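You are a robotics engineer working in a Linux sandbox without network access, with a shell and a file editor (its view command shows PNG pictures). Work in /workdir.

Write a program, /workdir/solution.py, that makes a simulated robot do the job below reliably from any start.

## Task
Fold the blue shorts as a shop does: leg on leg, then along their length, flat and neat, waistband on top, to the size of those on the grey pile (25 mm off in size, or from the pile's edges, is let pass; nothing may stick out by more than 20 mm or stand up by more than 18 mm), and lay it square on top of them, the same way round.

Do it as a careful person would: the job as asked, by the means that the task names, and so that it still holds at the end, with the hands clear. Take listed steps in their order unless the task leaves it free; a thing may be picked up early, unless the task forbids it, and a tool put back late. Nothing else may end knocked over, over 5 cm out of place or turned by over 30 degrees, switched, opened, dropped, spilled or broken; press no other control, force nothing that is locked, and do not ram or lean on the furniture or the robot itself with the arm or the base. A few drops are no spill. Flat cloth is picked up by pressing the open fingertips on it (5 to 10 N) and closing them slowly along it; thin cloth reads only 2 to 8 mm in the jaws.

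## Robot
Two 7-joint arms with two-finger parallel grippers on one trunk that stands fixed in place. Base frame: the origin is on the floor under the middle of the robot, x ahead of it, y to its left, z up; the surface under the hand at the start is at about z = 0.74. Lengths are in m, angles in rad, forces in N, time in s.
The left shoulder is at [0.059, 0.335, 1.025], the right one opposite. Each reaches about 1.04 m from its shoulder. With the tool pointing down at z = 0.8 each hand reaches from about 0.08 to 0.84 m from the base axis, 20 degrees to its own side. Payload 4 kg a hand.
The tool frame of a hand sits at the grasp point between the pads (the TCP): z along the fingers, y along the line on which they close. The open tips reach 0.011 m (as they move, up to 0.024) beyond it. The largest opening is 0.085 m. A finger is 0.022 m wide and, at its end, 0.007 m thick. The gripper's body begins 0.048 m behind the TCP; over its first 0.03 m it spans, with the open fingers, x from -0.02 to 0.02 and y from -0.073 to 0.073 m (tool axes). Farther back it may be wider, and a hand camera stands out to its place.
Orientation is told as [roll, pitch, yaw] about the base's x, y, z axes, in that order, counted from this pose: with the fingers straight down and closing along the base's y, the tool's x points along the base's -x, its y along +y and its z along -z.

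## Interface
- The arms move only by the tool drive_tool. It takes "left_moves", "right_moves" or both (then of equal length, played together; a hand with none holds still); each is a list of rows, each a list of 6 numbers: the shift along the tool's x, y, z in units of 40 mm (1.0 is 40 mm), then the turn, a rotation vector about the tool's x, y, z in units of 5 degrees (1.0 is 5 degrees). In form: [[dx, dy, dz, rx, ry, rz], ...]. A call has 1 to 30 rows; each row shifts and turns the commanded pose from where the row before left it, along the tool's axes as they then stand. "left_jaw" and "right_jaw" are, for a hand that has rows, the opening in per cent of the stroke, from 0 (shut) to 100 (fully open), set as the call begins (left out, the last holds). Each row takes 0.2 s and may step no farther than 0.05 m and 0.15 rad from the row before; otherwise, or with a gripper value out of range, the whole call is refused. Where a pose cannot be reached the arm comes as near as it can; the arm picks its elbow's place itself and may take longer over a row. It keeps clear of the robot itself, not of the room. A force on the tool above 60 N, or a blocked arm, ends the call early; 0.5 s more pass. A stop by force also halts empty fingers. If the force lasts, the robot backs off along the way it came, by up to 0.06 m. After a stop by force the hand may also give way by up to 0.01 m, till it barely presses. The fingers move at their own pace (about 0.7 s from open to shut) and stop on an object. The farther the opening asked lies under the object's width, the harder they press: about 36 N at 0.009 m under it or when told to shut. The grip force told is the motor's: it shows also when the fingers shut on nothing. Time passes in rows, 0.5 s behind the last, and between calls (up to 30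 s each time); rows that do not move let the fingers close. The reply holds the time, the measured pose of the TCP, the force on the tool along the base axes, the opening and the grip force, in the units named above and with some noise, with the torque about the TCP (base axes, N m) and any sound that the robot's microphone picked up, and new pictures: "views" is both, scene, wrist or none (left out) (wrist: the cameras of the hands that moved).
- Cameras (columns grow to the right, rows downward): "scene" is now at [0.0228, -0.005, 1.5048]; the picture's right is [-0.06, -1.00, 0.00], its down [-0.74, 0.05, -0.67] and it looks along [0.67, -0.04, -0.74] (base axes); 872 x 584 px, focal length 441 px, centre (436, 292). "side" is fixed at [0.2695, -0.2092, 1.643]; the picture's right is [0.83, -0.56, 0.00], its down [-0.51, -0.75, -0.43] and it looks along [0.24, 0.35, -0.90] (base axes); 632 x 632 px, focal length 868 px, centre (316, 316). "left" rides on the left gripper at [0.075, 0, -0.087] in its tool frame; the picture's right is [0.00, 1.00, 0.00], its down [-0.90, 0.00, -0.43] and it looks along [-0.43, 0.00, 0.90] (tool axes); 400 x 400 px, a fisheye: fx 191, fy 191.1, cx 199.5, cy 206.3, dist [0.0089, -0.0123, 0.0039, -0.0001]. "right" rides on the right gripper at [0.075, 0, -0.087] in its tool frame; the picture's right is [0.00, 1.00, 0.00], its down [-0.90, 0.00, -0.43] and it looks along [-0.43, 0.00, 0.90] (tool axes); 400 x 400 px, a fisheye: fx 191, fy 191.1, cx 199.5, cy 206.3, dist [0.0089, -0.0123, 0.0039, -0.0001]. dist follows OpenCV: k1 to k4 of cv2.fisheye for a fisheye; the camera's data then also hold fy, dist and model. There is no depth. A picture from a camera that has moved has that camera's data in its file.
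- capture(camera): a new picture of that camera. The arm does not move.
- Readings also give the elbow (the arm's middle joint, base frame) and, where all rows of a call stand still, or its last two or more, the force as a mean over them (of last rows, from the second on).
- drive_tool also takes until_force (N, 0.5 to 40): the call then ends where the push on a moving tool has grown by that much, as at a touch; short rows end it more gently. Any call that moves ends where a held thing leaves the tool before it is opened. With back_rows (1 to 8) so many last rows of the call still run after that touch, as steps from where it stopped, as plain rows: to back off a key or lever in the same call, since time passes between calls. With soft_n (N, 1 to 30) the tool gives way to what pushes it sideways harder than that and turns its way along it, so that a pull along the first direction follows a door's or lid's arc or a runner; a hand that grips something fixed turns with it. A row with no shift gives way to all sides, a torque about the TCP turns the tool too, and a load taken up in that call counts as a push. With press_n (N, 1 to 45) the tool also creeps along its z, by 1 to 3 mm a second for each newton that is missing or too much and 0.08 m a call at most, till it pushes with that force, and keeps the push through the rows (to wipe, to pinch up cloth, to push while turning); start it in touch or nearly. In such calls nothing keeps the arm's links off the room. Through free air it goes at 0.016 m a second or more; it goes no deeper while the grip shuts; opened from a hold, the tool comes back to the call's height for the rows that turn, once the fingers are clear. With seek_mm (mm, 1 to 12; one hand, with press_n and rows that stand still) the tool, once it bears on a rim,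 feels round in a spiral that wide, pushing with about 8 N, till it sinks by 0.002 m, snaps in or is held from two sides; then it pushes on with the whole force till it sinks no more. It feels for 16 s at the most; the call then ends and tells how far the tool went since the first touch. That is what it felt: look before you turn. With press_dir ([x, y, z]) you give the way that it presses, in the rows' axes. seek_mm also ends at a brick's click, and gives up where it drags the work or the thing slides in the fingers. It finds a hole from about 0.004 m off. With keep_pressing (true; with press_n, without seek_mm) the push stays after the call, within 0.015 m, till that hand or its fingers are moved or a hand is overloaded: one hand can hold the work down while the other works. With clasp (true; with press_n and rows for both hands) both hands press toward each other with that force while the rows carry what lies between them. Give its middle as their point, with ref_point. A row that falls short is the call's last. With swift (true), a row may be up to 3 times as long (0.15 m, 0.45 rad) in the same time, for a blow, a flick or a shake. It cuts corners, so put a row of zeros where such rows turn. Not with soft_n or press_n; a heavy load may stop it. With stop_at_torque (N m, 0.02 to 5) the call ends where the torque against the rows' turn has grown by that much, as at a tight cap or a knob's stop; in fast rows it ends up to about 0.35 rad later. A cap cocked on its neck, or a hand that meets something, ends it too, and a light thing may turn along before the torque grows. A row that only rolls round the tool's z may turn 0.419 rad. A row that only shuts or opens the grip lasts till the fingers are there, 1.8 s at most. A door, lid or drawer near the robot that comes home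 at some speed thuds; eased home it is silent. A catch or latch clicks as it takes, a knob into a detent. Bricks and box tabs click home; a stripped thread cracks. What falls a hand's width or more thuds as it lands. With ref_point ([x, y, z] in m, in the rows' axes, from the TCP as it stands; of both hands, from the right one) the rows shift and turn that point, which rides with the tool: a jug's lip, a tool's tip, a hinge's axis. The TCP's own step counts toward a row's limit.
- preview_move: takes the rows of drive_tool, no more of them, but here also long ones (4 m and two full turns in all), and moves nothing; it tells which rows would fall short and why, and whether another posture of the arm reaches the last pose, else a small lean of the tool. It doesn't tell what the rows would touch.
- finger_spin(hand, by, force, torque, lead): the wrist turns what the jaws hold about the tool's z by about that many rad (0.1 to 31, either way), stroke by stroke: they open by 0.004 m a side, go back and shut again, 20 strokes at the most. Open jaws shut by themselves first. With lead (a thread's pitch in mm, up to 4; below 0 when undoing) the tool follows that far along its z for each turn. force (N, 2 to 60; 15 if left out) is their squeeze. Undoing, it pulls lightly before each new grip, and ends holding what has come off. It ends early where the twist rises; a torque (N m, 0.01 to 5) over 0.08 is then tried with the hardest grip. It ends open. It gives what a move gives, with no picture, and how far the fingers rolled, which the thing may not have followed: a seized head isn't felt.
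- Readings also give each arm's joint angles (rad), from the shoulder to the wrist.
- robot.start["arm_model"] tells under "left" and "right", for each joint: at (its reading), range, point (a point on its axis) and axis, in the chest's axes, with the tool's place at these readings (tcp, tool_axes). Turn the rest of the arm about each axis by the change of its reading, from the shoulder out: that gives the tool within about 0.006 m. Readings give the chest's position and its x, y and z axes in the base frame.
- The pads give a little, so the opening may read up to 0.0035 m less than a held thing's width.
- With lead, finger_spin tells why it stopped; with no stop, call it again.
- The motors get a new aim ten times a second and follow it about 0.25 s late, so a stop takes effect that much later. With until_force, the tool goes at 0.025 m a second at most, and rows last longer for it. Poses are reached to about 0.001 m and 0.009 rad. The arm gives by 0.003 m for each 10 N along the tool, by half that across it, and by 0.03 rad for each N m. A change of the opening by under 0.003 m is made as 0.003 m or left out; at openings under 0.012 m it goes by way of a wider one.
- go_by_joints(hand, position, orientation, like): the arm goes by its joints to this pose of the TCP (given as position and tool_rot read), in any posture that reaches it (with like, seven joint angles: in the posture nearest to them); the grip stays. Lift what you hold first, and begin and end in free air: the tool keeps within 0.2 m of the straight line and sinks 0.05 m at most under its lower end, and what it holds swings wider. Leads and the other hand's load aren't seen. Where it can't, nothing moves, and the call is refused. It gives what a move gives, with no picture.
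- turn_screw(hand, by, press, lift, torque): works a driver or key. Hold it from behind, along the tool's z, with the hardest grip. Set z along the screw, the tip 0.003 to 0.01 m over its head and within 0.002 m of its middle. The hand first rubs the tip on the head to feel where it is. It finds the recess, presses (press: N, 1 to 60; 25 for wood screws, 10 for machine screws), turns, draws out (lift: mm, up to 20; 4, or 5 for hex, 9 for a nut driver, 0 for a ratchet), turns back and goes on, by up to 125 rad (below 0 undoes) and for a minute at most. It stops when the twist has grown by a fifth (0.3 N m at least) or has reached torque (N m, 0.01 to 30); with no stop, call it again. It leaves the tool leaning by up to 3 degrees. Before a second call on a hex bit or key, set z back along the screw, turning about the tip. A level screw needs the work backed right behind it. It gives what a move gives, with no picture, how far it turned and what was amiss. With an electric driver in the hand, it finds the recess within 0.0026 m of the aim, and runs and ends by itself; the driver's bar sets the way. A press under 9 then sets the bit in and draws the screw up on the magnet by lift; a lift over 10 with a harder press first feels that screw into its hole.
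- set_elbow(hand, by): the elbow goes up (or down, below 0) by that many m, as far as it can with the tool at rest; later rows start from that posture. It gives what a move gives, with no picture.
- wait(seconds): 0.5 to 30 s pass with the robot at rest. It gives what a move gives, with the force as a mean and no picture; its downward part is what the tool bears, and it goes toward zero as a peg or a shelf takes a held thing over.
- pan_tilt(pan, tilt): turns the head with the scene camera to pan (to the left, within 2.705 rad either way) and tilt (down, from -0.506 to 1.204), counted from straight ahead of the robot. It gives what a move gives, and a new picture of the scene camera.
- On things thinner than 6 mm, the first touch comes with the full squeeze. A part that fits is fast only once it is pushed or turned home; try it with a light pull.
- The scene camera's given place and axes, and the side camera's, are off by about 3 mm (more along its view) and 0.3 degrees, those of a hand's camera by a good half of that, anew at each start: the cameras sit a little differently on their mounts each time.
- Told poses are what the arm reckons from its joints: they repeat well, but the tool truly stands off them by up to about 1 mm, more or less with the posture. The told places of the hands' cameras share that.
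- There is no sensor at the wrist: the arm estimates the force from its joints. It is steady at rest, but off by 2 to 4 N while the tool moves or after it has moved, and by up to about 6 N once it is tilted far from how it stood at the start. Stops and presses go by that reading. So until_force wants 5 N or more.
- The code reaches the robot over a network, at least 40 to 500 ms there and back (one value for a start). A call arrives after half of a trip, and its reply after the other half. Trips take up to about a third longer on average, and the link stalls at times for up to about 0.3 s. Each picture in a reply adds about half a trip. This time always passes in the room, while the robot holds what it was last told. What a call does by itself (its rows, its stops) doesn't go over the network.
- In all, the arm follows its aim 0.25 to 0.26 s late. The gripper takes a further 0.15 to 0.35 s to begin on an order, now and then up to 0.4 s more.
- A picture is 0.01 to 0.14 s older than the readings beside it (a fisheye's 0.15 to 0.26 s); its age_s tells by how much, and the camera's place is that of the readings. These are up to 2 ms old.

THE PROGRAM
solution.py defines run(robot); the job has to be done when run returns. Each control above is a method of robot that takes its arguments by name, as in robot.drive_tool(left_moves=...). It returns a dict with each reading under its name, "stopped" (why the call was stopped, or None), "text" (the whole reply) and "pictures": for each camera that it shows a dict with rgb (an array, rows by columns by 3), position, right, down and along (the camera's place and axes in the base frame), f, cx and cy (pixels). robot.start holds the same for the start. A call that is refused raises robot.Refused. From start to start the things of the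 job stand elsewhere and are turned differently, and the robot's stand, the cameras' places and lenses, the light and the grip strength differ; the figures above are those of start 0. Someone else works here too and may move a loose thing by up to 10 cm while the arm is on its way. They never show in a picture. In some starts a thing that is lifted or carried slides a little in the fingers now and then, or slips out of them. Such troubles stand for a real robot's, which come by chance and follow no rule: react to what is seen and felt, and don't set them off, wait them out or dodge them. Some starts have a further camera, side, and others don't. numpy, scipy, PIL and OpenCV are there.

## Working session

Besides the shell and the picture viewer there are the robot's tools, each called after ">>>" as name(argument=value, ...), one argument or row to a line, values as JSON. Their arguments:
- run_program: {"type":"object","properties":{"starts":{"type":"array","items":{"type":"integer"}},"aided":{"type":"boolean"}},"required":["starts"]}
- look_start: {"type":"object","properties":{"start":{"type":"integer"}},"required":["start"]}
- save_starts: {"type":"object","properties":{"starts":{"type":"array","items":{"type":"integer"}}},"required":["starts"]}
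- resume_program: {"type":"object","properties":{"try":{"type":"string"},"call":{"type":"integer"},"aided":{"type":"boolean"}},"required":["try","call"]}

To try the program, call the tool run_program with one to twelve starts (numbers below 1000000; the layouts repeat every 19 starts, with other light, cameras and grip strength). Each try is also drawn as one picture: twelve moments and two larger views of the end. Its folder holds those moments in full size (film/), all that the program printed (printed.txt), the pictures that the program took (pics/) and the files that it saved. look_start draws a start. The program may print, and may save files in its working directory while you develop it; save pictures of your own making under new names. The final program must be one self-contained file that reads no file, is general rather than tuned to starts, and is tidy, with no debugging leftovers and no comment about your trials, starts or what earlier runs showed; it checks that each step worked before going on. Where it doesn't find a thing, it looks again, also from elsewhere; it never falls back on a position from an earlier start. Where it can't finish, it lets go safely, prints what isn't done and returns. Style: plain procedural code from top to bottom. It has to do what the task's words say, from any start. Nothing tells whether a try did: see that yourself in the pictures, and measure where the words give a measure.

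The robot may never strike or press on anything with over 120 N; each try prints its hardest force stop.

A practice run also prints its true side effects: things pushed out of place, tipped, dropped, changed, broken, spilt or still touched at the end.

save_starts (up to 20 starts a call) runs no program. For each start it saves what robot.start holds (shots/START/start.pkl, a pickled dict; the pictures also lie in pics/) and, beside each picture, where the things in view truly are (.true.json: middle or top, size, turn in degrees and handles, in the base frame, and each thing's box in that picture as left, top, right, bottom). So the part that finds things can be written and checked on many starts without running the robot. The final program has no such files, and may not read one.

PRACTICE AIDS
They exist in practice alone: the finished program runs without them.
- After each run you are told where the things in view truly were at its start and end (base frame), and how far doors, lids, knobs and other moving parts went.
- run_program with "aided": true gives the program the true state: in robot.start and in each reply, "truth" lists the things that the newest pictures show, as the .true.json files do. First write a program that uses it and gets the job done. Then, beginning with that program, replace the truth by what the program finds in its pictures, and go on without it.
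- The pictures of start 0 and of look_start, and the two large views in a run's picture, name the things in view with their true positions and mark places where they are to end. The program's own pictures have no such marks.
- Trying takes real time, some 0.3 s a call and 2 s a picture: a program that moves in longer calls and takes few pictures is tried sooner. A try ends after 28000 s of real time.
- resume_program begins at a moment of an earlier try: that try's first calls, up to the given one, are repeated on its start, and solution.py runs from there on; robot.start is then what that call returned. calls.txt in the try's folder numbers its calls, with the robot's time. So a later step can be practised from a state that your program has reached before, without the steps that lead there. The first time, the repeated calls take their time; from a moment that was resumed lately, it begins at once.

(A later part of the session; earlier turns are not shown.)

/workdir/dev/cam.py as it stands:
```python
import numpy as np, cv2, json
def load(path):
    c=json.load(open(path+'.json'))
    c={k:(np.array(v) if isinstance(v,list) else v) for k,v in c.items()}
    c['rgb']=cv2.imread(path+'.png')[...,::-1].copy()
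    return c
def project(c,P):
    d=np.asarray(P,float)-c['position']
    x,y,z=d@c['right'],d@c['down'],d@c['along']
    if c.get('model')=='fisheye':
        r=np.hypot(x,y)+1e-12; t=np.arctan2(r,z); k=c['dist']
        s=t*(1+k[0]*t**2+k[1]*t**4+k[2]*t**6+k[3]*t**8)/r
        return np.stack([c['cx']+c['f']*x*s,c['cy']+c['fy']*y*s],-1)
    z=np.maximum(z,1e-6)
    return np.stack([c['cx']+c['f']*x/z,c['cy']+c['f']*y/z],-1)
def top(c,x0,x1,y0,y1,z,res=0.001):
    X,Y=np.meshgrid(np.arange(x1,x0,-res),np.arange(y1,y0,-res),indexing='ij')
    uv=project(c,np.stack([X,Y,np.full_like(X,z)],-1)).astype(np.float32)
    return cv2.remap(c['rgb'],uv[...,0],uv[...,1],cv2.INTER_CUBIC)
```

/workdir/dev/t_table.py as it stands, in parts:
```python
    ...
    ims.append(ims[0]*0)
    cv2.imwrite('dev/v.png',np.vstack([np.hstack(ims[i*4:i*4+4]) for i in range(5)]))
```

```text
[ 46.3| 415]   drive 22 {'views': 'both'}  ('r', [0.4535, -0.2136, 0.8268], [1.3, -1.0, -0.6], 0.0044) ('l', [0.4325, 0.4635, 0.9286], [-0.3, -0.5, -0.4], 0.0599)
[ 46.3| 415]    TRUTH {'centre': [0.457, 0.149, 0.754], 'top_z': 0.825, 'own_corners': [[0.345, 0.299, 0.741], [0.452, -0.226, 0.803], [0.474, 0.182, 0.742], [0.571, 0.399, 0.762]], 'lies_open': 0.52, 'neck': [0.563, 0.278, 0.742]}
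[ 46.3| 415] tip [0.577, 0.393] 0.623
[ 48.7| 433]   drive 6 {'left_jaw': 70.58823529411765}  ('l', [0.5649, 0.375, 0.7619], [-2.6, -0.8, 1.6], 0.0599)
[ 49.9| 444]   drive 2 {'press_n': 7}  ('l', [0.5651, 0.375, 0.7614], [-1.4, -0.5, 6.0], 0.0603)
[ 52.5| 467]   drive 1 {'press_n': 7, 'views': 'wrist', 'left_jaw': 0}  ('l', [0.5646, 0.3748, 0.7665], [-4.1, -0.6, 6.7], 0.0044)
[ 52.5| 467] length 0.602
[ 56.3| 520]   drive 15 {'views': 'scene'}  ('l', [0.7722, 0.4015, 1.2168], [-1.2, -0.5, -0.3], 0.0044) ('r', [0.7745, -0.2006, 1.2166], [1.2, 0.8, -0.2], 0.0044)
[ 56.3| 520]    TRUTH {'centre': [0.808, 0.158, 1.073], 'top_z': 1.222, 'own_corners': [[0.83, 0.287, 0.778], [0.789, -0.209, 1.195], [0.847, 0.185, 0.982], [0.787, 0.416, 1.216]], 'lies_open': 0.18, 'neck': [0.8, 0.311, 1.089]}
[ 61.0| 565]   drive 14 {}  ('l', [0.3036, 0.4008, 0.7858], [-0.6, 0.2, 0.4], 0.0041) ('r', [0.3033, -0.2015, 0.7872], [1.8, -0.3, 0.2], 0.0044)
[ 65.4| 589]   drive 14 {'left_jaw': 70, 'right_jaw': 70, 'views': 'both'}  ('l', [0.3982, 0.6214, 1.0446], [-1.6, -0.9, -0.2], 0.0596) ('r', [0.3998, -0.6201, 1.048], [0.2, -1.2, 1.7], 0.0596)
[ 65.4| 589]    TRUTH {'centre': [0.392, 0.178, 0.748], 'top_z': 0.783, 'own_corners': [[0.648, 0.259, 0.741], [0.291, -0.186, 0.742], [0.486, 0.206, 0.774], [0.261, 0.45, 0.768]], 'lies_open': 0.6, 'neck': [0.384, 0.334, 0.745]}
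[ 69.9| 595]   drive 11 {'views': 'wrist'}  ('l', [0.473, 0.1021, 1.0968], [-2.3, 0.4, -0.1], 0.0596)
[ 69.9| 595]    TRUTH {'centre': [0.392, 0.178, 0.748], 'top_z': 0.783, 'own_corners': [[0.648, 0.259, 0.741], [0.291, -0.186, 0.742], [0.486, 0.206, 0.774], [0.261, 0.45, 0.768]], 'lies_open': 0.6, 'neck': [0.384, 0.334, 0.745]}

start 15: the program ran to its end; ended at 93 s after 30 calls; force stops 0; side effects: none; picture: runs/004_start15/film.png
truly, at the start (base frame, m): blue shorts middle [0.52, -0.005, 0.769], its own corners (two of the hem, then the upper outer ends) [[0.476, 0.079, 0.748], [0.423, -0.026, 0.741], [0.581, -0.052, 0.742], [0.529, 0.093, 0.745]], the middle of its top edge [0.624, 0.045, 0.742], 20% lying open; folded grey shorts middle [0.646, -0.5, 0.764], turned -66.0 degrees; folded grey shorts middle [0.635, -0.498, 0.748], turned -68.0 degrees
truly, at the end (base frame, m): blue shorts middle [0.497, 0.061, 0.751], its own corners (two of the hem, then the upper outer ends) [[0.726, 0.104, 0.741], [0.402, 0.335, 0.742], [0.557, -0.038, 0.771], [0.419, -0.189, 0.774]], the middle of its top edge [0.424, -0.124, 0.748], 57% lying open; folded grey shorts middle [0.646, -0.5, 0.764], turned -66.0 degrees; folded grey shorts middle [0.635, -0.498, 0.748], turned -68.0 degrees
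aw': 70, 'views': 'both'}  ('r', [0.5539, 0.3229, 1.4641], [2.9, -4.1, -1.3], 0.0056) ('l', [0.5216, 0.7017, 0.9764], [0.7, -0.9, -0.1], 0.0595)
[ 64.6| 619]    TRUTH {'centre': [0.594, 0.352, 1.252], 'top_z': 1.482, 'own_corners': [[0.554, 0.353, 0.995], [0.67, 0.356, 0.994], [0.605, 0.273, 1.332], [0.542, 0.341, 1.35]], 'lies_open': 0.11, 'neck': [0.589, 0.327, 1.461]}
[ 64.6| 619] hangs 0.459
[ 70.0| 659]   drive 19 {'views': 'both'}  ('r', [0.5531, -0.1293, 0.8266], [1.5, -0.8, -1.8], 0.0048) ('l', [0.5315, 0.3818, 0.9263], [-1.0, -2.6, -1.8], 0.0595)
[ 70.0| 659]    TRUTH {'centre': [0.575, 0.067, 0.762], 'top_z': 0.826, 'own_corners': [[0.522, 0.194, 0.742], [0.68, 0.245, 0.741], [0.561, -0.066, 0.742], [0.535, -0.091, 0.746]], 'lies_open': 0.39, 'neck': [0.574, -0.143, 0.793]}
[ 70.0| 659] tip [0.7, 0.271] 0.43
[ 72.0| 670]   drive 6 {'left_jaw': 70.58823529411765}  ('l', [0.6886, 0.2527, 0.7635], [-0.6, -1.3, 8.1], 0.0605)
[ 72.9| 677]   drive 2 {'press_n': 7}  ('l', [0.6886, 0.2535, 0.7635], [-0.7, -0.6, 7.4], 0.0605)
[ 78.5| 714]   drive 1 {'press_n': 7, 'views': 'wrist', 'left_jaw': 0}  ('l', [0.6884, 0.2516, 0.7706], [-0.4, -4.8, 7.2], 0.0045)
[ 78.5| 714] length 0.409
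[ 82.1| 741]   drive 15 {'views': 'scene'}  ('l', [0.8754, 0.306, 1.2162], [0.3, -1.1, -2.3], 0.0045) ('r', [0.8741, -0.1025, 1.2169], [0.4, -0.1, -1.6], 0.0048)
[ 82.1| 741]    TRUTH {'centre': [0.923, 0.058, 1.097], 'top_z': 1.235, 'own_corners': [[0.954, 0.063, 0.785], [0.9, 0.336, 1.165], [0.971, -0.045, 1.095], [0.864, -0.152, 1.111]], 'lies_open': 0.19, 'neck': [0.916, -0.111, 1.213]}
[ 85.8| 768]   drive 15 {}  ('l', [0.4015, 0.306, 0.7898], [0.1, -3.3, -3.0], 0.0045) ('r', [0.4032, -0.1055, 0.7867], [0.8, 1.6, -0.2], 0.0048)
[ 89.9| 781]   drive 14 {'left_jaw': 70, 'right_jaw': 70, 'views': 'both'}  ('l', [0.3996, 0.6192, 1.0501], [-0.7, -0.4, -1.4], 0.06) ('r', [0.4002, -0.6197, 1.0487], [2.1, 0.2, 0.0], 0.0595)
[ 89.9| 781]    TRUTH {'centre': [0.497, 0.061, 0.751], 'top_z': 0.794, 'own_corners': [[0.726, 0.104, 0.741], [0.402, 0.335, 0.742], [0.557, -0.038, 0.771], [0.419, -0.189, 0.774]], 'lies_open': 0.57, 'neck': [0.424, -0.124, 0.748]}
[ 93.3| 786]   drive 12 {'views': 'wrist'}  ('l', [0.5755, 0.0999, 1.0971], [0.9, -2.1, -0.3], 0.06)
[ 93.3| 786]    TRUTH {'centre': [0.497, 0.061, 0.751], 'top_z': 0.794, 'own_corners': [[0.726, 0.104, 0.741], [0.402, 0.335, 0.742], [0.557, -0.038, 0.771], [0.419, -0.189, 0.774]], 'lies_open': 0.57, 'neck': [0.424, -0.124, 0.748]}

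start 8: the program ran to its end; ended at 106 s after 30 calls; force stops 0; side effects: none; picture: runs/004_start8/film.png
truly, at the start (base frame, m): blue shorts middle [0.532, 0.148, 0.769], its own corners (two of the hem, then the upper outer ends) [[0.48, 0.227, 0.748], [0.437, 0.118, 0.741], [0.597, 0.107, 0.742], [0.531, 0.246, 0.745]], the middle of its top edge [0.63, 0.208, 0.742], 20% lying open
truly, at the end (base frame, m): blue shorts middle [0.437, 0.143, 0.754], its own corners (two of the hem, then the upper outer ends) [[0.605, 0.322, 0.756], [0.452, 0.378, 0.742], [0.384, -0.061, 0.741], [0.384, -0.045, 0.763]], the middle of its top edge [0.434, -0.085, 0.765], 37% lying open; folded grey shorts middle [0.564, -0.405, 0.764], turned -100.0 degrees; folded grey shorts middle [0.559, -0.407, 0.748], turned -103.0 degrees
ft_jaw': 70, 'views': 'both'}  ('r', [0.5472, 0.3649, 1.463], [-2.3, 3.1, -3.3], 0.0092) ('l', [0.5237, 0.7412, 0.9745], [-0.9, 2.2, -0.8], 0.0592)
[ 73.6| 655]    TRUTH {'centre': [0.544, 0.418, 1.29], 'top_z': 1.496, 'own_corners': [[0.586, 0.444, 1.049], [0.474, 0.385, 1.035], [0.572, 0.397, 1.438], [0.555, 0.398, 1.484]], 'lies_open': 0.09, 'neck': [0.598, 0.385, 1.472]}
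[ 73.6| 655] hangs 0.465
[ 79.6| 698]   drive 19 {'views': 'both'}  ('r', [0.5408, -0.09, 0.8247], [1.4, 0.6, -0.8], 0.0092) ('l', [0.5304, 0.4242, 0.9265], [-0.3, 2.0, -0.3], 0.0592)
[ 79.6| 698]    TRUTH {'centre': [0.541, 0.111, 0.759], 'top_z': 0.83, 'own_corners': [[0.598, 0.322, 0.746], [0.439, 0.316, 0.742], [0.524, -0.096, 0.768], [0.545, -0.067, 0.793]], 'lies_open': 0.35, 'neck': [0.568, -0.104, 0.777]}
[ 79.6| 698] tip [0.518, 0.346] 0.443
[ 82.1| 714]   drive 5 {'left_jaw': 70.58823529411765}  ('l', [0.5212, 0.3198, 0.7628], [-2.0, 2.4, 3.3], 0.06)
[ 83.4| 724]   drive 2 {'press_n': 7}  ('l', [0.5209, 0.3197, 0.7624], [-2.4, 2.2, 7.0], 0.06)
[ 86.5| 752]   drive 1 {'press_n': 7, 'views': 'wrist', 'left_jaw': 0}  ('l', [0.5218, 0.319, 0.7683], [-1.7, 1.8, 7.4], 0.0105)
[ 86.5| 752] length 0.413
[ 90.8| 791]   drive 15 {'views': 'scene'}  ('l', [0.8712, 0.3463, 1.2114], [-0.7, -0.1, -1.0], 0.0047) ('r', [0.8631, -0.0643, 1.213], [3.2, 4.3, -3.5], 0.0088)
[ 90.8| 791]    TRUTH {'centre': [0.887, 0.143, 1.133], 'top_z': 1.221, 'own_corners': [[0.943, 0.324, 0.975], [0.873, 0.377, 1.094], [0.878, -0.059, 1.162], [0.889, -0.033, 1.201]], 'lies_open': 0.2, 'neck': [0.912, -0.069, 1.189]}
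[ 95.6| 828]   drive 15 {}  ('l', [0.402, 0.3499, 0.7875], [-1.4, 1.3, -1.6], 0.0047) ('r', [0.3906, -0.0621, 0.7869], [2.9, 1.2, 1.4], 0.0088)
[100.3| 849]   drive 15 {'left_jaw': 70, 'right_jaw': 70, 'views': 'both'}  ('l', [0.4021, 0.6187, 1.0476], [-2.5, -0.6, -0.5], 0.0595) ('r', [0.3986, -0.6199, 1.0462], [0.0, 1.1, -0.8], 0.0595)
[100.3| 849]    TRUTH {'centre': [0.437, 0.143, 0.754], 'top_z': 0.783, 'own_corners': [[0.605, 0.322, 0.756], [0.452, 0.378, 0.742], [0.384, -0.061, 0.741], [0.384, -0.045, 0.763]], 'lies_open': 0.37, 'neck': [0.434, -0.085, 0.765]}
[105.2| 855]   drive 11 {'views': 'wrist'}  ('l', [0.5674, 0.1435, 1.0981], [-3.5, 1.0, -1.0], 0.0595)
[105.2| 855]    TRUTH {'centre': [0.437, 0.143, 0.754], 'top_z': 0.783, 'own_corners': [[0.605, 0.322, 0.756], [0.452, 0.378, 0.742], [0.384, -0.061, 0.741], [0.384, -0.045, 0.763]], 'lies_open': 0.37, 'neck': [0.434, -0.085, 0.765]}

start 16: the program ran to its end; ended at 59 s after 20 calls; force stops 0; side effects: none; picture: runs/004_start16/film.png
truly, at the start (base frame, m): blue shorts middle [0.608, -0.16, 0.769], its own corners (two of the hem, then the upper outer ends) [[0.578, -0.069, 0.748], [0.509, -0.164, 0.741], [0.661, -0.216, 0.742], [0.633, -0.064, 0.745]], the middle of its top edge [0.719, -0.127, 0.742], 20% lying open; folded grey shorts middle [0.646, -0.542, 0.764], turned -101.0 degrees; folded grey shorts middle [0.641, -0.544, 0.748], turned -104.0 degrees
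truly, at the end (base frame, m): blue shorts middle [0.52, 0.072, 0.747], its own corners (two of the hem, then the upper outer ends) [[0.456, 0.384, 0.741], [0.351, -0.255, 0.745], [0.745, -0.049, 0.764], [0.679, 0.292, 0.755]], the middle of its top edge [0.719, 0.119, 0.742], 70% lying open; folded grey shorts middle [0.646, -0.542, 0.764], turned -101.0 degrees; folded grey shorts middle [0.641, -0.544, 0.748], turned -104.0 degrees
ht_jaw': 70, 'views': 'both'}  ('l', [0.5569, -0.1853, 1.4635], [-0.9, -3.7, -3.1], 0.0045) ('r', [0.523, -0.5644, 0.9786], [2.2, -0.6, 1.0], 0.0597)
[ 34.2| 334]    TRUTH {'centre': [0.581, -0.223, 1.158], 'top_z': 1.467, 'own_corners': [[0.562, -0.199, 1.393], [0.568, -0.353, 0.869], [0.647, -0.204, 0.942], [0.518, -0.128, 1.196]], 'lies_open': 0.13, 'neck': [0.627, -0.135, 1.082]}
[ 34.2| 334] hangs 0.537
[ 39.0| 381]   drive 20 {'views': 'both'}  ('l', [0.553, 0.3013, 0.828], [-0.7, -2.6, -0.8], 0.0039) ('r', [0.5319, -0.2832, 0.9279], [1.2, 0.2, 1.0], 0.0597)
[ 39.0| 381]    TRUTH {'centre': [0.558, 0.012, 0.757], 'top_z': 0.832, 'own_corners': [[0.531, 0.285, 0.744], [0.455, -0.271, 0.742], [0.636, -0.205, 0.756], [0.577, 0.077, 0.748]], 'lies_open': 0.49, 'neck': [0.706, -0.046, 0.743]}
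[ 39.0| 381] tip [0.463, -0.275] 0.59
[ 40.6| 398]   drive 4 {'right_jaw': 70.58823529411765}  ('r', [0.4721, -0.256, 0.7626], [1.7, 0.4, 4.6], 0.06)
[ 41.6| 411]   drive 2 {'press_n': 7}  ('r', [0.4716, -0.2564, 0.7624], [2.1, -0.2, 5.7], 0.06)
[ 44.6| 449]   drive 1 {'press_n': 7, 'views': 'wrist', 'right_jaw': 0}  ('r', [0.472, -0.255, 0.7667], [1.7, 4.9, 7.0], 0.0048)
[ 44.6| 449] length 0.569
[ 48.4| 495]   drive 15 {'views': 'scene'}  ('l', [0.8722, 0.3199, 1.2197], [-0.2, -4.2, -1.1], 0.0039) ('r', [0.8731, -0.2454, 1.2168], [3.3, 0.7, -1.6], 0.0045)
[ 48.4| 495]    TRUTH {'centre': [0.918, 0.07, 1.065], 'top_z': 1.228, 'own_corners': [[0.884, 0.358, 1.139], [0.88, -0.242, 1.184], [0.984, -0.058, 0.862], [0.933, 0.289, 0.918]], 'lies_open': 0.23, 'neck': [0.949, 0.113, 0.875]}
[ 52.1| 541]   drive 15 {}  ('l', [0.4036, 0.3174, 0.7874], [1.8, -3.1, 0.3], 0.0039) ('r', [0.4008, -0.2491, 0.7881], [2.1, 0.0, 2.1], 0.0045)
[ 55.1| 561]   drive 11 {'left_jaw': 70, 'right_jaw': 70, 'views': 'both'}  ('l', [0.4005, 0.6183, 1.0441], [0.7, -0.9, 2.3], 0.0591) ('r', [0.3996, -0.6191, 1.0504], [1.5, 0.1, 0.8], 0.0597)
[ 55.1| 561]    TRUTH {'centre': [0.52, 0.072, 0.747], 'top_z': 0.786, 'own_corners': [[0.456, 0.384, 0.741], [0.351, -0.255, 0.745], [0.745, -0.049, 0.764], [0.679, 0.292, 0.755]], 'lies_open': 0.7, 'neck': [0.719, 0.119, 0.742]}
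[ 59.4| 566]   drive 13 {'views': 'wrist'}  ('l', [0.5744, 0.0365, 1.0994], [0.2, -1.7, 1.1], 0.0591)
[ 59.4| 566]    TRUTH {'centre': [0.52, 0.072, 0.747], 'top_z': 0.786, 'own_corners': [[0.456, 0.384, 0.741], [0.351, -0.255, 0.745], [0.745, -0.049, 0.764], [0.679, 0.292, 0.755]], 'lies_open': 0.7, 'neck': [0.719, 0.119, 0.742]}

start 6: the program crashed; ended at 25 s after 7 calls; force stops 0; side effects: sleep shorts is still touched; picture: runs/004_start6/film.png
truly, at the start (base frame, m): blue shorts middle [0.411, -0.197, 0.769], its own corners (two of the hem, then the upper outer ends) [[0.36, -0.117, 0.748], [0.316, -0.226, 0.741], [0.476, -0.239, 0.742], [0.412, -0.098, 0.745]], the middle of its top edge [0.51, -0.139, 0.742], 20% lying open; folded grey shorts middle [0.504, -0.535, 0.764], turned -70.0 degrees; folded grey shorts middle [0.496, -0.536, 0.748], turned -73.0 degrees
truly, at the end (base frame, m): blue shorts middle [0.418, -0.132, 0.762], its own corners (two of the hem, then the upper outer ends) [[0.493, 0.077, 0.742], [0.425, -0.289, 0.741], [0.501, -0.125, 0.741], [0.339, 0.097, 0.752]], the middle of its top edge [0.471, -0.028, 0.774], 33% lying open; folded grey shorts middle [0.504, -0.535, 0.764], turned -70.0 degrees; folded grey shorts middle [0.496, -0.536, 0.748], turned -73.0 degrees
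0.0852) ('r', [0.4002, -0.6203, 1.0502], [-0.1, 0.4, 1.1], 0.0852)
[  6.7|  11] heap [0.417, -0.197] 7 {'a': np.float64(0.008726646259971648), 'near': np.float64(0.22486739032993275), 'left': np.float64(0.3817253115064242), 'pile': np.float64(-0.39827468849357583), 'mid': np.float64(-0.008274688493575821)}
[  9.8|  22]   drive 10 {'right_jaw': 70.58823529411765}  ('r', [0.4194, -0.2989, 0.7743], [-0.8, 0.9, 2.9], 0.0604)
[ 10.9|  40]   drive 2 {'press_n': 5}  ('r', [0.4195, -0.3, 0.774], [-0.8, 0.6, 2.8], 0.0604)
[ 13.7|  86]   drive 1 {'press_n': 5, 'views': 'wrist', 'right_jaw': 0}  ('r', [0.4198, -0.2989, 0.7752], [-0.4, 1.1, 5.8], 0.0065)
[ 18.1| 153]   drive 18 {'left_jaw': 70, 'views': 'both'}  ('r', [0.4514, 0.2164, 1.2663], [-0.1, 0.0, -2.1], 0.0056) ('l', [0.4187, 0.5958, 0.98], [0.9, 1.4, -0.8], 0.0592)
[ 18.1| 153]    TRUTH {'centre': [0.431, 0.264, 1.008], 'top_z': 1.261, 'own_corners': [[0.412, 0.222, 0.741], [0.45, 0.17, 1.12], [0.477, 0.211, 0.994], [0.474, 0.384, 0.808]], 'lies_open': 0.14, 'neck': [0.474, 0.28, 0.915]}
[ 18.1| 153] hangs 0.7
[ 24.4| 219]   drive 26 {'views': 'both'}  ('r', [0.4565, -0.3552, 0.8288], [0.2, 1.1, -0.3], 0.0053) ('l', [0.4308, 0.3949, 0.9301], [0.1, 1.0, 0.3], 0.0592)
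[ 24.4| 219]    TRUTH {'centre': [0.418, -0.131, 0.762], 'top_z': 0.826, 'own_corners': [[0.493, 0.077, 0.742], [0.425, -0.289, 0.741], [0.501, -0.125, 0.741], [0.339, 0.097, 0.752]], 'lies_open': 0.33, 'neck': [0.471, -0.028, 0.774]}
Traceback (most recent call last):
  File "solution.py", line 275, in run
    far, inw, L = trail(robot, h, yaw)
                  ~~~~~^^^^^^^^^^^^^^^
  File "solution.py", line 241, in trail
    P = cloth(r['pictures'][o], ZT + 0.008)
  File "solution.py", line 142, in cloth
    m = lab == 1 + np.argmax(st[1:, 4])
                   ~~~~~~~~~^^^^^^^^^^^
ValueError: attempt to get argmax of an empty sequence

start 9: the program ran to its end; ended at 52 s after 15 calls; force stops 0; side effects: sleep shorts is still touched; picture: runs/004_start9/film.png
truly, at the start (base frame, m): blue shorts middle [0.575, 0.184, 0.769], its own corners (two of the hem, then the upper outer ends) [[0.542, 0.274, 0.748], [0.476, 0.177, 0.741], [0.629, 0.13, 0.742], [0.597, 0.281, 0.745]], the middle of its top edge [0.684, 0.22, 0.742], 20% lying open; folded grey shorts middle [0.588, -0.185, 0.764], turned -79.0 degrees; folded grey shorts middle [0.585, -0.191, 0.748], turned -82.0 degrees
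truly, at the end (base frame, m): blue shorts middle [0.579, 0.392, 1.084], its own corners (two of the hem, then the upper outer ends) [[0.587, 0.42, 0.935], [0.588, 0.343, 0.764], [0.623, 0.35, 1.086], [0.551, 0.434, 1.375]], the middle of its top edge [0.604, 0.396, 1.271], 11% lying open
8]}
[ 21.6| 158] hangs 0.488
[ 26.6| 203]   drive 16 {'views': 'both'}  ('l', [0.5437, 0.4889, 0.8293], [-0.6, 1.9, -1.9], 0.0036) ('r', [0.5287, -0.049, 0.9292], [-1.3, 1.1, -0.2], 0.0591)
[ 26.6| 203]    TRUTH {'centre': [0.526, 0.325, 0.765], 'top_z': 0.831, 'own_corners': [[0.487, 0.202, 0.741], [0.399, 0.273, 0.753], [0.52, 0.224, 0.77], [0.55, 0.144, 0.75]], 'lies_open': 0.3, 'neck': [0.634, 0.231, 0.762]}
[ 26.6| 203] tip [0.555, 0.151] 0.343
[ 29.4| 231]   drive 7 {'right_jaw': 70.58823529411765}  ('r', [0.5599, 0.1731, 0.7648], [0.4, 1.0, 0.7], 0.0591)
[ 30.6| 241]   drive 2 {'press_n': 7}  ('r', [0.5607, 0.1739, 0.7626], [0.2, 2.0, 5.1], 0.0597)
[ 36.3| 302]   drive 1 {'press_n': 7, 'views': 'wrist', 'right_jaw': 0}  ('r', [0.5608, 0.1762, 0.7679], [-0.3, 3.4, 6.9], 0.005)
[ 36.3| 302] NO AIR POSE right [0.543, 0.466, 1.47]
[ 42.7| 359]   drive 19 {'left_jaw': 70, 'views': 'both'}  ('r', [0.5479, 0.4174, 1.3946], [-1.0, 2.7, -2.7], 0.0026) ('l', [0.512, 0.8271, 0.9789], [1.3, -0.1, 0.3], 0.0591)
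[ 42.7| 359]      ! right hand out of reach, approached as far as the arm can: row 17 (row 17: joint 4 at its end (1 is at the shoulder); short by 0.037 m and 0.07 rad)
[ 42.7| 359]    TRUTH {'centre': [0.553, 0.444, 1.079], 'top_z': 1.402, 'own_corners': [[0.582, 0.52, 0.946], [0.518, 0.468, 0.754], [0.571, 0.366, 1.08], [0.552, 0.432, 1.376]], 'lies_open': 0.13, 'neck': [0.585, 0.394, 1.269]}
[ 42.7| 359] hangs 0.633
[ 42.7| 359] NO AIR POSE right [0.542, 0.593, 1.373]
[ 42.7| 359] NO AIR POSE right [0.543, 0.51, 1.286]
[ 44.9| 373]   drive 22 {'views': 'both'}  ('r', [0.5476, 0.4193, 1.3932], [-1.7, 2.5, -2.0], 0.0026) ('l', [0.5108, 0.8317, 0.9787], [0.6, 0.8, 0.0], 0.0591)
[ 44.9| 373]      ! right hand out of reach, approached as far as the arm can: row 1 (row 1: joint 4 at its end (1 is at the shoulder); short by 0.046 m and 0.052 rad)
[ 44.9| 373]    TRUTH {'centre': [0.554, 0.433, 1.077], 'top_z': 1.4, 'own_corners': [[0.595, 0.497, 0.942], [0.527, 0.443, 0.751], [0.558, 0.355, 1.082], [0.552, 0.434, 1.375]], 'lies_open': 0.12, 'neck': [0.578, 0.389, 1.27]}
[ 44.9| 373] tip [0.517, 0.427] 0.036
[ 48.4| 398]   drive 11 {'left_jaw': 70.58823529411765}  ('l', [0.53, 0.4084, 0.7615], [-1.8, 1.8, -0.3], 0.0591)
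[ 49.5| 405]   drive 2 {'press_n': 7}  ('l', [0.5301, 0.4086, 0.7594], [-3.8, 2.6, 7.5], 0.0597)
[ 51.8| 420]   drive 1 {'press_n': 7, 'views': 'wrist', 'left_jaw': 0}  ('l', [0.5318, 0.4075, 0.7646], [-0.6, 1.1, 6.6], 0.0)
[ 51.8| 420] MISSED

start 18: the program ran to its end; ended at 69 s after 20 calls; force stops 0; side effects: none; picture: runs/004_start18/film.png
truly, at the start (base frame, m): blue shorts middle [0.556, -0.093, 0.769], its own corners (two of the hem, then the upper outer ends) [[0.476, -0.041, 0.748], [0.482, -0.159, 0.741], [0.633, -0.103, 0.742], [0.515, -0.003, 0.745]], the middle of its top edge [0.622, 0.003, 0.742], 20% lying open; folded grey shorts middle [0.618, -0.442, 0.764], turned -90.0 degrees; folded grey shorts middle [0.61, -0.455, 0.748], turned -93.0 degrees
truly, at the end (base frame, m): blue shorts middle [0.55, 0.042, 0.751], its own corners (two of the hem, then the upper outer ends) [[0.722, -0.125, 0.748], [0.432, 0.422, 0.751], [0.708, 0.04, 0.741], [0.473, -0.163, 0.745]], the middle of its top edge [0.625, -0.084, 0.752], 54% lying open; folded grey shorts middle [0.618, -0.442, 0.764], turned -90.0 degrees; folded grey shorts middle [0.61, -0.455, 0.748], turned -93.0 degrees
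9 {'left_jaw': 70, 'views': 'both'}  ('r', [0.6112, 0.3171, 1.4633], [1.4, -3.6, 2.7], 0.0051) ('l', [0.5751, 0.6954, 0.9826], [0.1, -1.1, -0.5], 0.06)
[ 38.5| 337]    TRUTH {'centre': [0.613, 0.368, 1.223], 'top_z': 1.482, 'own_corners': [[0.611, 0.331, 1.134], [0.562, 0.448, 0.891], [0.667, 0.295, 1.134], [0.614, 0.358, 1.456]], 'lies_open': 0.12, 'neck': [0.669, 0.298, 1.302]}
[ 38.5| 337] hangs 0.533
[ 44.6| 393]   drive 20 {'views': 'both'}  ('r', [0.6058, -0.1684, 0.8296], [-1.8, -1.2, -0.4], 0.004) ('l', [0.5852, 0.4127, 0.9313], [-0.3, -0.4, -1.3], 0.06)
[ 44.6| 393]    TRUTH {'centre': [0.603, 0.074, 0.759], 'top_z': 0.825, 'own_corners': [[0.61, 0.094, 0.748], [0.525, 0.407, 0.754], [0.648, 0.104, 0.742], [0.591, -0.139, 0.784]], 'lies_open': 0.4, 'neck': [0.705, -0.035, 0.742]}
[ 44.6| 393] tip [0.524, 0.399] 0.578
[ 46.7| 410]   drive 4 {'left_jaw': 70.58823529411765}  ('l', [0.5287, 0.3777, 0.7655], [-0.2, -0.7, -0.9], 0.06)
[ 48.0| 422]   drive 2 {'press_n': 7}  ('l', [0.5294, 0.378, 0.7605], [-0.8, -1.2, 4.0], 0.0604)
[ 51.0| 461]   drive 1 {'press_n': 7, 'views': 'wrist', 'left_jaw': 0}  ('l', [0.5312, 0.3777, 0.766], [1.0, -0.9, 7.5], 0.004)
[ 51.0| 461] length 0.556
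[ 55.6| 515]   drive 14 {'views': 'scene'}  ('l', [0.8995, 0.3758, 1.2119], [0.6, -2.5, -1.1], 0.0036) ('r', [0.8999, -0.1807, 1.2195], [-0.4, 2.1, -1.2], 0.004)
[ 55.6| 515]    TRUTH {'centre': [0.934, 0.038, 1.082], 'top_z': 1.217, 'own_corners': [[0.939, -0.132, 0.867], [0.903, 0.407, 1.21], [0.949, 0.041, 0.913], [0.918, -0.15, 1.178]], 'lies_open': 0.21, 'neck': [0.967, -0.099, 1.029]}
[ 60.2| 555]   drive 14 {}  ('l', [0.4558, 0.3771, 0.7893], [-0.1, -1.3, -1.6], 0.0036) ('r', [0.456, -0.1805, 0.7899], [0.5, -1.7, 0.4], 0.004)
[ 64.6| 575]   drive 14 {'left_jaw': 70, 'right_jaw': 70, 'views': 'both'}  ('l', [0.4003, 0.6216, 1.0521], [0.3, -1.0, -1.2], 0.06) ('r', [0.4001, -0.6189, 1.0495], [1.3, -0.4, -1.0], 0.0593)
[ 64.6| 575]    TRUTH {'centre': [0.55, 0.042, 0.751], 'top_z': 0.789, 'own_corners': [[0.722, -0.125, 0.748], [0.432, 0.422, 0.751], [0.708, 0.04, 0.741], [0.473, -0.163, 0.745]], 'lies_open': 0.54, 'neck': [0.625, -0.084, 0.752]}
[ 68.8| 581]   drive 12 {'views': 'wrist'}  ('l', [0.6259, 0.0962, 1.1001], [0.1, -0.1, -2.3], 0.06)
[ 68.8| 581]    TRUTH {'centre': [0.55, 0.042, 0.751], 'top_z': 0.789, 'own_corners': [[0.722, -0.125, 0.748], [0.432, 0.422, 0.751], [0.708, 0.04, 0.741], [0.473, -0.163, 0.745]], 'lies_open': 0.54, 'neck': [0.625, -0.084, 0.752]}

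start 5: the program ran to its end; ended at 30 s after 10 calls; force stops 0; side effects: sleep shorts is still touched; picture: runs/004_start5/film.png
truly, at the start (base frame, m): blue shorts middle [0.638, -0.229, 0.769], its own corners (two of the hem, then the upper outer ends) [[0.554, -0.184, 0.748], [0.57, -0.3, 0.741], [0.715, -0.233, 0.742], [0.59, -0.142, 0.745]], the middle of its top edge [0.696, -0.129, 0.742], 20% lying open; folded grey shorts middle [0.597, -0.554, 0.764], turned -82.0 degrees; folded grey shorts middle [0.593, -0.562, 0.748], turned -84.0 degrees
truly, at the end (base frame, m): blue shorts middle [0.638, -0.222, 0.768], its own corners (two of the hem, then the upper outer ends) [[0.552, -0.184, 0.748], [0.57, -0.301, 0.741], [0.716, -0.222, 0.742], [0.584, -0.139, 0.745]], the middle of its top edge [0.689, -0.115, 0.742], 20% lying open; folded grey shorts middle [0.597, -0.554, 0.764], turned -82.0 degrees; folded grey shorts middle [0.593, -0.562, 0.748], turned -84.0 degrees
[  5.3|   5]   drive 23 {}  ('l', [0.4, 0.6205, 1.0501], [0.9, -0.4, -2.7], 0.0851) ('r', [0.4002, -0.6203, 1.0503], [-0.9, -0.6, 0.3], 0.0851)
[  6.8|   9] heap [0.644, -0.235] 2 {'a': np.float64(0.0), 'near': np.float64(0.37353027035992437), 'left': np.float64(0.38332459777740746), 'pile': np.float64(-0.39667540222259257), 'mid': np.float64(-0.0066754022225925524)}
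[ 10.8|  17]   drive 14 {'right_jaw': 70.58823529411765}  ('r', [0.6962, -0.134, 0.7762], [-0.9, 0.9, 3.1], 0.0605)
[ 11.9|  30]   drive 2 {'press_n': 5}  ('r', [0.6953, -0.1358, 0.7722], [-0.5, -0.9, 3.6], 0.0605)
[ 14.1|  60]   drive 1 {'press_n': 5, 'views': 'wrist', 'right_jaw': 0} stopped in row 1 (right hand): the held thing left the tool; the commanded pose is now the measured one ('r', [0.6959, -0.138, 0.7743], [-0.7, -2.6, 2.9], 0.0)
[ 18.3|  88]   drive 16 {'left_jaw': 70, 'views': 'both'}  ('r', [0.6039, 0.2155, 1.2691], [-2.8, -0.3, 0.2], 0.0) ('l', [0.5733, 0.5917, 0.9803], [-0.6, -0.2, -1.3], 0.0592)
[ 18.3|  88]    TRUTH {'centre': [0.638, -0.222, 0.768], 'top_z': 0.826, 'own_corners': [[0.552, -0.184, 0.748], [0.57, -0.301, 0.741], [0.716, -0.222, 0.742], [0.584, -0.139, 0.745]], 'lies_open': 0.2, 'neck': [0.689, -0.115, 0.742]}
[ 18.3|  89] hangs 0.25
[ 23.2| 107]   drive 15 {'views': 'both'}  ('r', [0.6044, -0.1299, 0.8287], [-1.6, -1.7, 1.0], 0.0) ('l', [0.5822, 0.1668, 0.9317], [-0.4, -0.3, 1.3], 0.0592)
[ 23.2| 107]    TRUTH {'centre': [0.638, -0.222, 0.768], 'top_z': 0.826, 'own_corners': [[0.552, -0.184, 0.748], [0.57, -0.301, 0.741], [0.716, -0.222, 0.742], [0.584, -0.139, 0.745]], 'lies_open': 0.2, 'neck': [0.689, -0.115, 0.742]}
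[ 23.2| 107] tip [0.74, -0.121] 0.141
[ 27.0| 138]   drive 9 {'left_jaw': 70.58823529411765}  ('l', [0.6778, -0.0428, 0.8534], [-0.3, 3.2, -0.7], 0.0592)
[ 27.0| 138]      ! left hand out of reach, approached as far as the arm can: row 6 (row 6: the arm would meet the other arm; short by 0.022 m and 0.035 rad)
[ 28.2| 148]   drive 2 {'press_n': 7}  ('l', [0.6765, -0.0433, 0.8466], [-0.5, 3.4, 1.9], 0.0592)
[ 30.1| 166]   drive 1 {'press_n': 7, 'views': 'wrist', 'left_jaw': 0}  ('l', [0.677, -0.0436, 0.8464], [-1.1, 4.2, 2.1], 0.0)
[ 30.1| 166] MISSED

start 3: the program ran to its end; ended at 89 s after 25 calls; force stops 0; side effects: none; picture: runs/004_start3/film.png
truly, at the start (base frame, m): blue shorts middle [0.528, -0.225, 0.769], its own corners (two of the hem, then the upper outer ends) [[0.457, -0.162, 0.748], [0.444, -0.278, 0.741], [0.602, -0.248, 0.742], [0.502, -0.13, 0.745]], the middle of its top edge [0.608, -0.142, 0.742], 20% lying open
truly, at the end (base frame, m): blue shorts middle [0.483, -0.138, 0.746], its own corners (two of the hem, then the upper outer ends) [[0.387, -0.38, 0.778], [0.326, 0.223, 0.762], [0.716, 0.01, 0.747], [0.64, -0.353, 0.751]], the middle of its top edge [0.686, -0.168, 0.742], 67% lying open; folded grey shorts middle [0.586, -0.747, 0.764], turned -105.0 degrees; folded grey shorts middle [0.584, -0.747, 0.748], turned -107.0 degrees
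ive 21 {'left_jaw': 70, 'views': 'both'}  ('r', [0.5031, 0.1202, 1.4667], [0.2, -1.1, -2.1], 0.0055) ('l', [0.4623, 0.4978, 0.9773], [1.5, -1.2, -0.5], 0.0597)
[ 57.0| 587]    TRUTH {'centre': [0.504, 0.165, 1.155], 'top_z': 1.474, 'own_corners': [[0.569, 0.155, 1.431], [0.514, 0.205, 0.85], [0.404, 0.15, 0.911], [0.593, 0.149, 1.148]], 'lies_open': 0.11, 'neck': [0.5, 0.112, 1.041]}
[ 57.0| 587] hangs 0.648
[ 63.0| 635]   drive 22 {'views': 'both'}  ('r', [0.5025, -0.4267, 0.8274], [1.8, 0.5, -0.8], 0.0052) ('l', [0.4757, 0.2726, 0.9265], [1.2, -2.1, -0.5], 0.0597)
[ 63.0| 635]    TRUTH {'centre': [0.482, -0.126, 0.76], 'top_z': 0.832, 'own_corners': [[0.526, -0.425, 0.746], [0.506, 0.194, 0.751], [0.387, 0.073, 0.772], [0.505, -0.207, 0.743]], 'lies_open': 0.4, 'neck': [0.409, -0.097, 0.742]}
[ 63.0| 636] tip [0.504, 0.187] 0.616
[ 65.5| 651]   drive 5 {'left_jaw': 70.58823529411765}  ('l', [0.4983, 0.1647, 0.7606], [1.9, -1.5, 4.4], 0.06)
[ 66.7| 661]   drive 2 {'press_n': 7}  ('l', [0.4983, 0.165, 0.7605], [1.7, -1.5, 7.0], 0.06)
[ 69.3| 682]   drive 1 {'press_n': 7, 'views': 'wrist', 'left_jaw': 0}  ('l', [0.4986, 0.1645, 0.7656], [0.7, -2.1, 7.2], 0.0041)
[ 69.3| 682] length 0.594
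[ 73.5| 715]   drive 15 {'views': 'scene'}  ('l', [0.8188, 0.1967, 1.2165], [2.4, -4.7, -1.7], 0.0041) ('r', [0.8242, -0.3952, 1.2167], [1.8, 1.0, 0.2], 0.0052)
[ 73.5| 715]    TRUTH {'centre': [0.848, -0.138, 1.037], 'top_z': 1.22, 'own_corners': [[0.893, -0.398, 1.163], [0.83, 0.212, 1.22], [0.857, 0.013, 0.804], [0.859, -0.348, 0.866]], 'lies_open': 0.15, 'neck': [0.884, -0.163, 0.833]}
[ 78.3| 750]   drive 15 {}  ('l', [0.3487, 0.1951, 0.7869], [2.3, -2.0, -0.1], 0.0035) ('r', [0.3533, -0.3993, 0.7878], [0.7, 1.3, 0.0], 0.0052)
[ 82.7| 771]   drive 14 {'left_jaw': 70, 'right_jaw': 70, 'views': 'both'}  ('l', [0.3999, 0.6194, 1.0493], [1.1, -0.5, -0.5], 0.06) ('r', [0.3983, -0.619, 1.0479], [1.6, 1.9, 0.1], 0.0592)
[ 82.7| 771]    TRUTH {'centre': [0.483, -0.138, 0.746], 'top_z': 0.778, 'own_corners': [[0.387, -0.38, 0.778], [0.326, 0.223, 0.762], [0.716, 0.01, 0.747], [0.64, -0.353, 0.751]], 'lies_open': 0.67, 'neck': [0.686, -0.168, 0.742]}
[ 88.5| 779]   drive 16 {'views': 'wrist'}  ('l', [0.5221, -0.1015, 1.0948], [1.5, -2.8, -1.3], 0.06)
[ 88.5| 779]    TRUTH {'centre': [0.483, -0.138, 0.746], 'top_z': 0.778, 'own_corners': [[0.387, -0.38, 0.778], [0.326, 0.223, 0.762], [0.716, 0.01, 0.747], [0.64, -0.353, 0.751]], 'lies_open': 0.67, 'neck': [0.686, -0.168, 0.742]}
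```

```bash
cd /workdir; cat > dev/ends.py <<'E'
import sys,glob,os; sys.path.insert(0,'dev')
from cam import *
run=sys.argv[1]; which=sys.argv[2] if len(sys.argv)>2 else 'scene'; idx=int(sys.argv[3]) if len(sys.argv)>3 else -1
only=sys.argv[4].split(',') if len(sys.argv)>4 else None
ims=[]
for d in sorted(glob.glob(f'runs/{run}_start*'),key=lambda s:int(s.split('start')[1])):
    if only and d.split('start')[1] not in only: continue
    fs=sorted(glob.glob(d+f'/pics/*_{which}.png'))
    c=load(fs[idx][:-4])
    im=top(c,0.2,0.95,-0.45,0.55,0.745,0.002)[...,::-1].copy()
    cv2.putText(im,d.split('start')[1]+' '+os.path.basename(fs[idx])[:3],(10,30),0,0.8,(0,0,255),2)
    ims.append(im)
while len(ims)%4: ims.append(ims[0]*0)
cv2.imwrite('dev/v.png',np.vstack([np.hstack(ims[i:i+4]) for i in range(0,len(ims),4)]))
E
python3 dev/ends.py 004 scene -1 0,3,4,7,8,15,16,18
```

```text
(no output)
```

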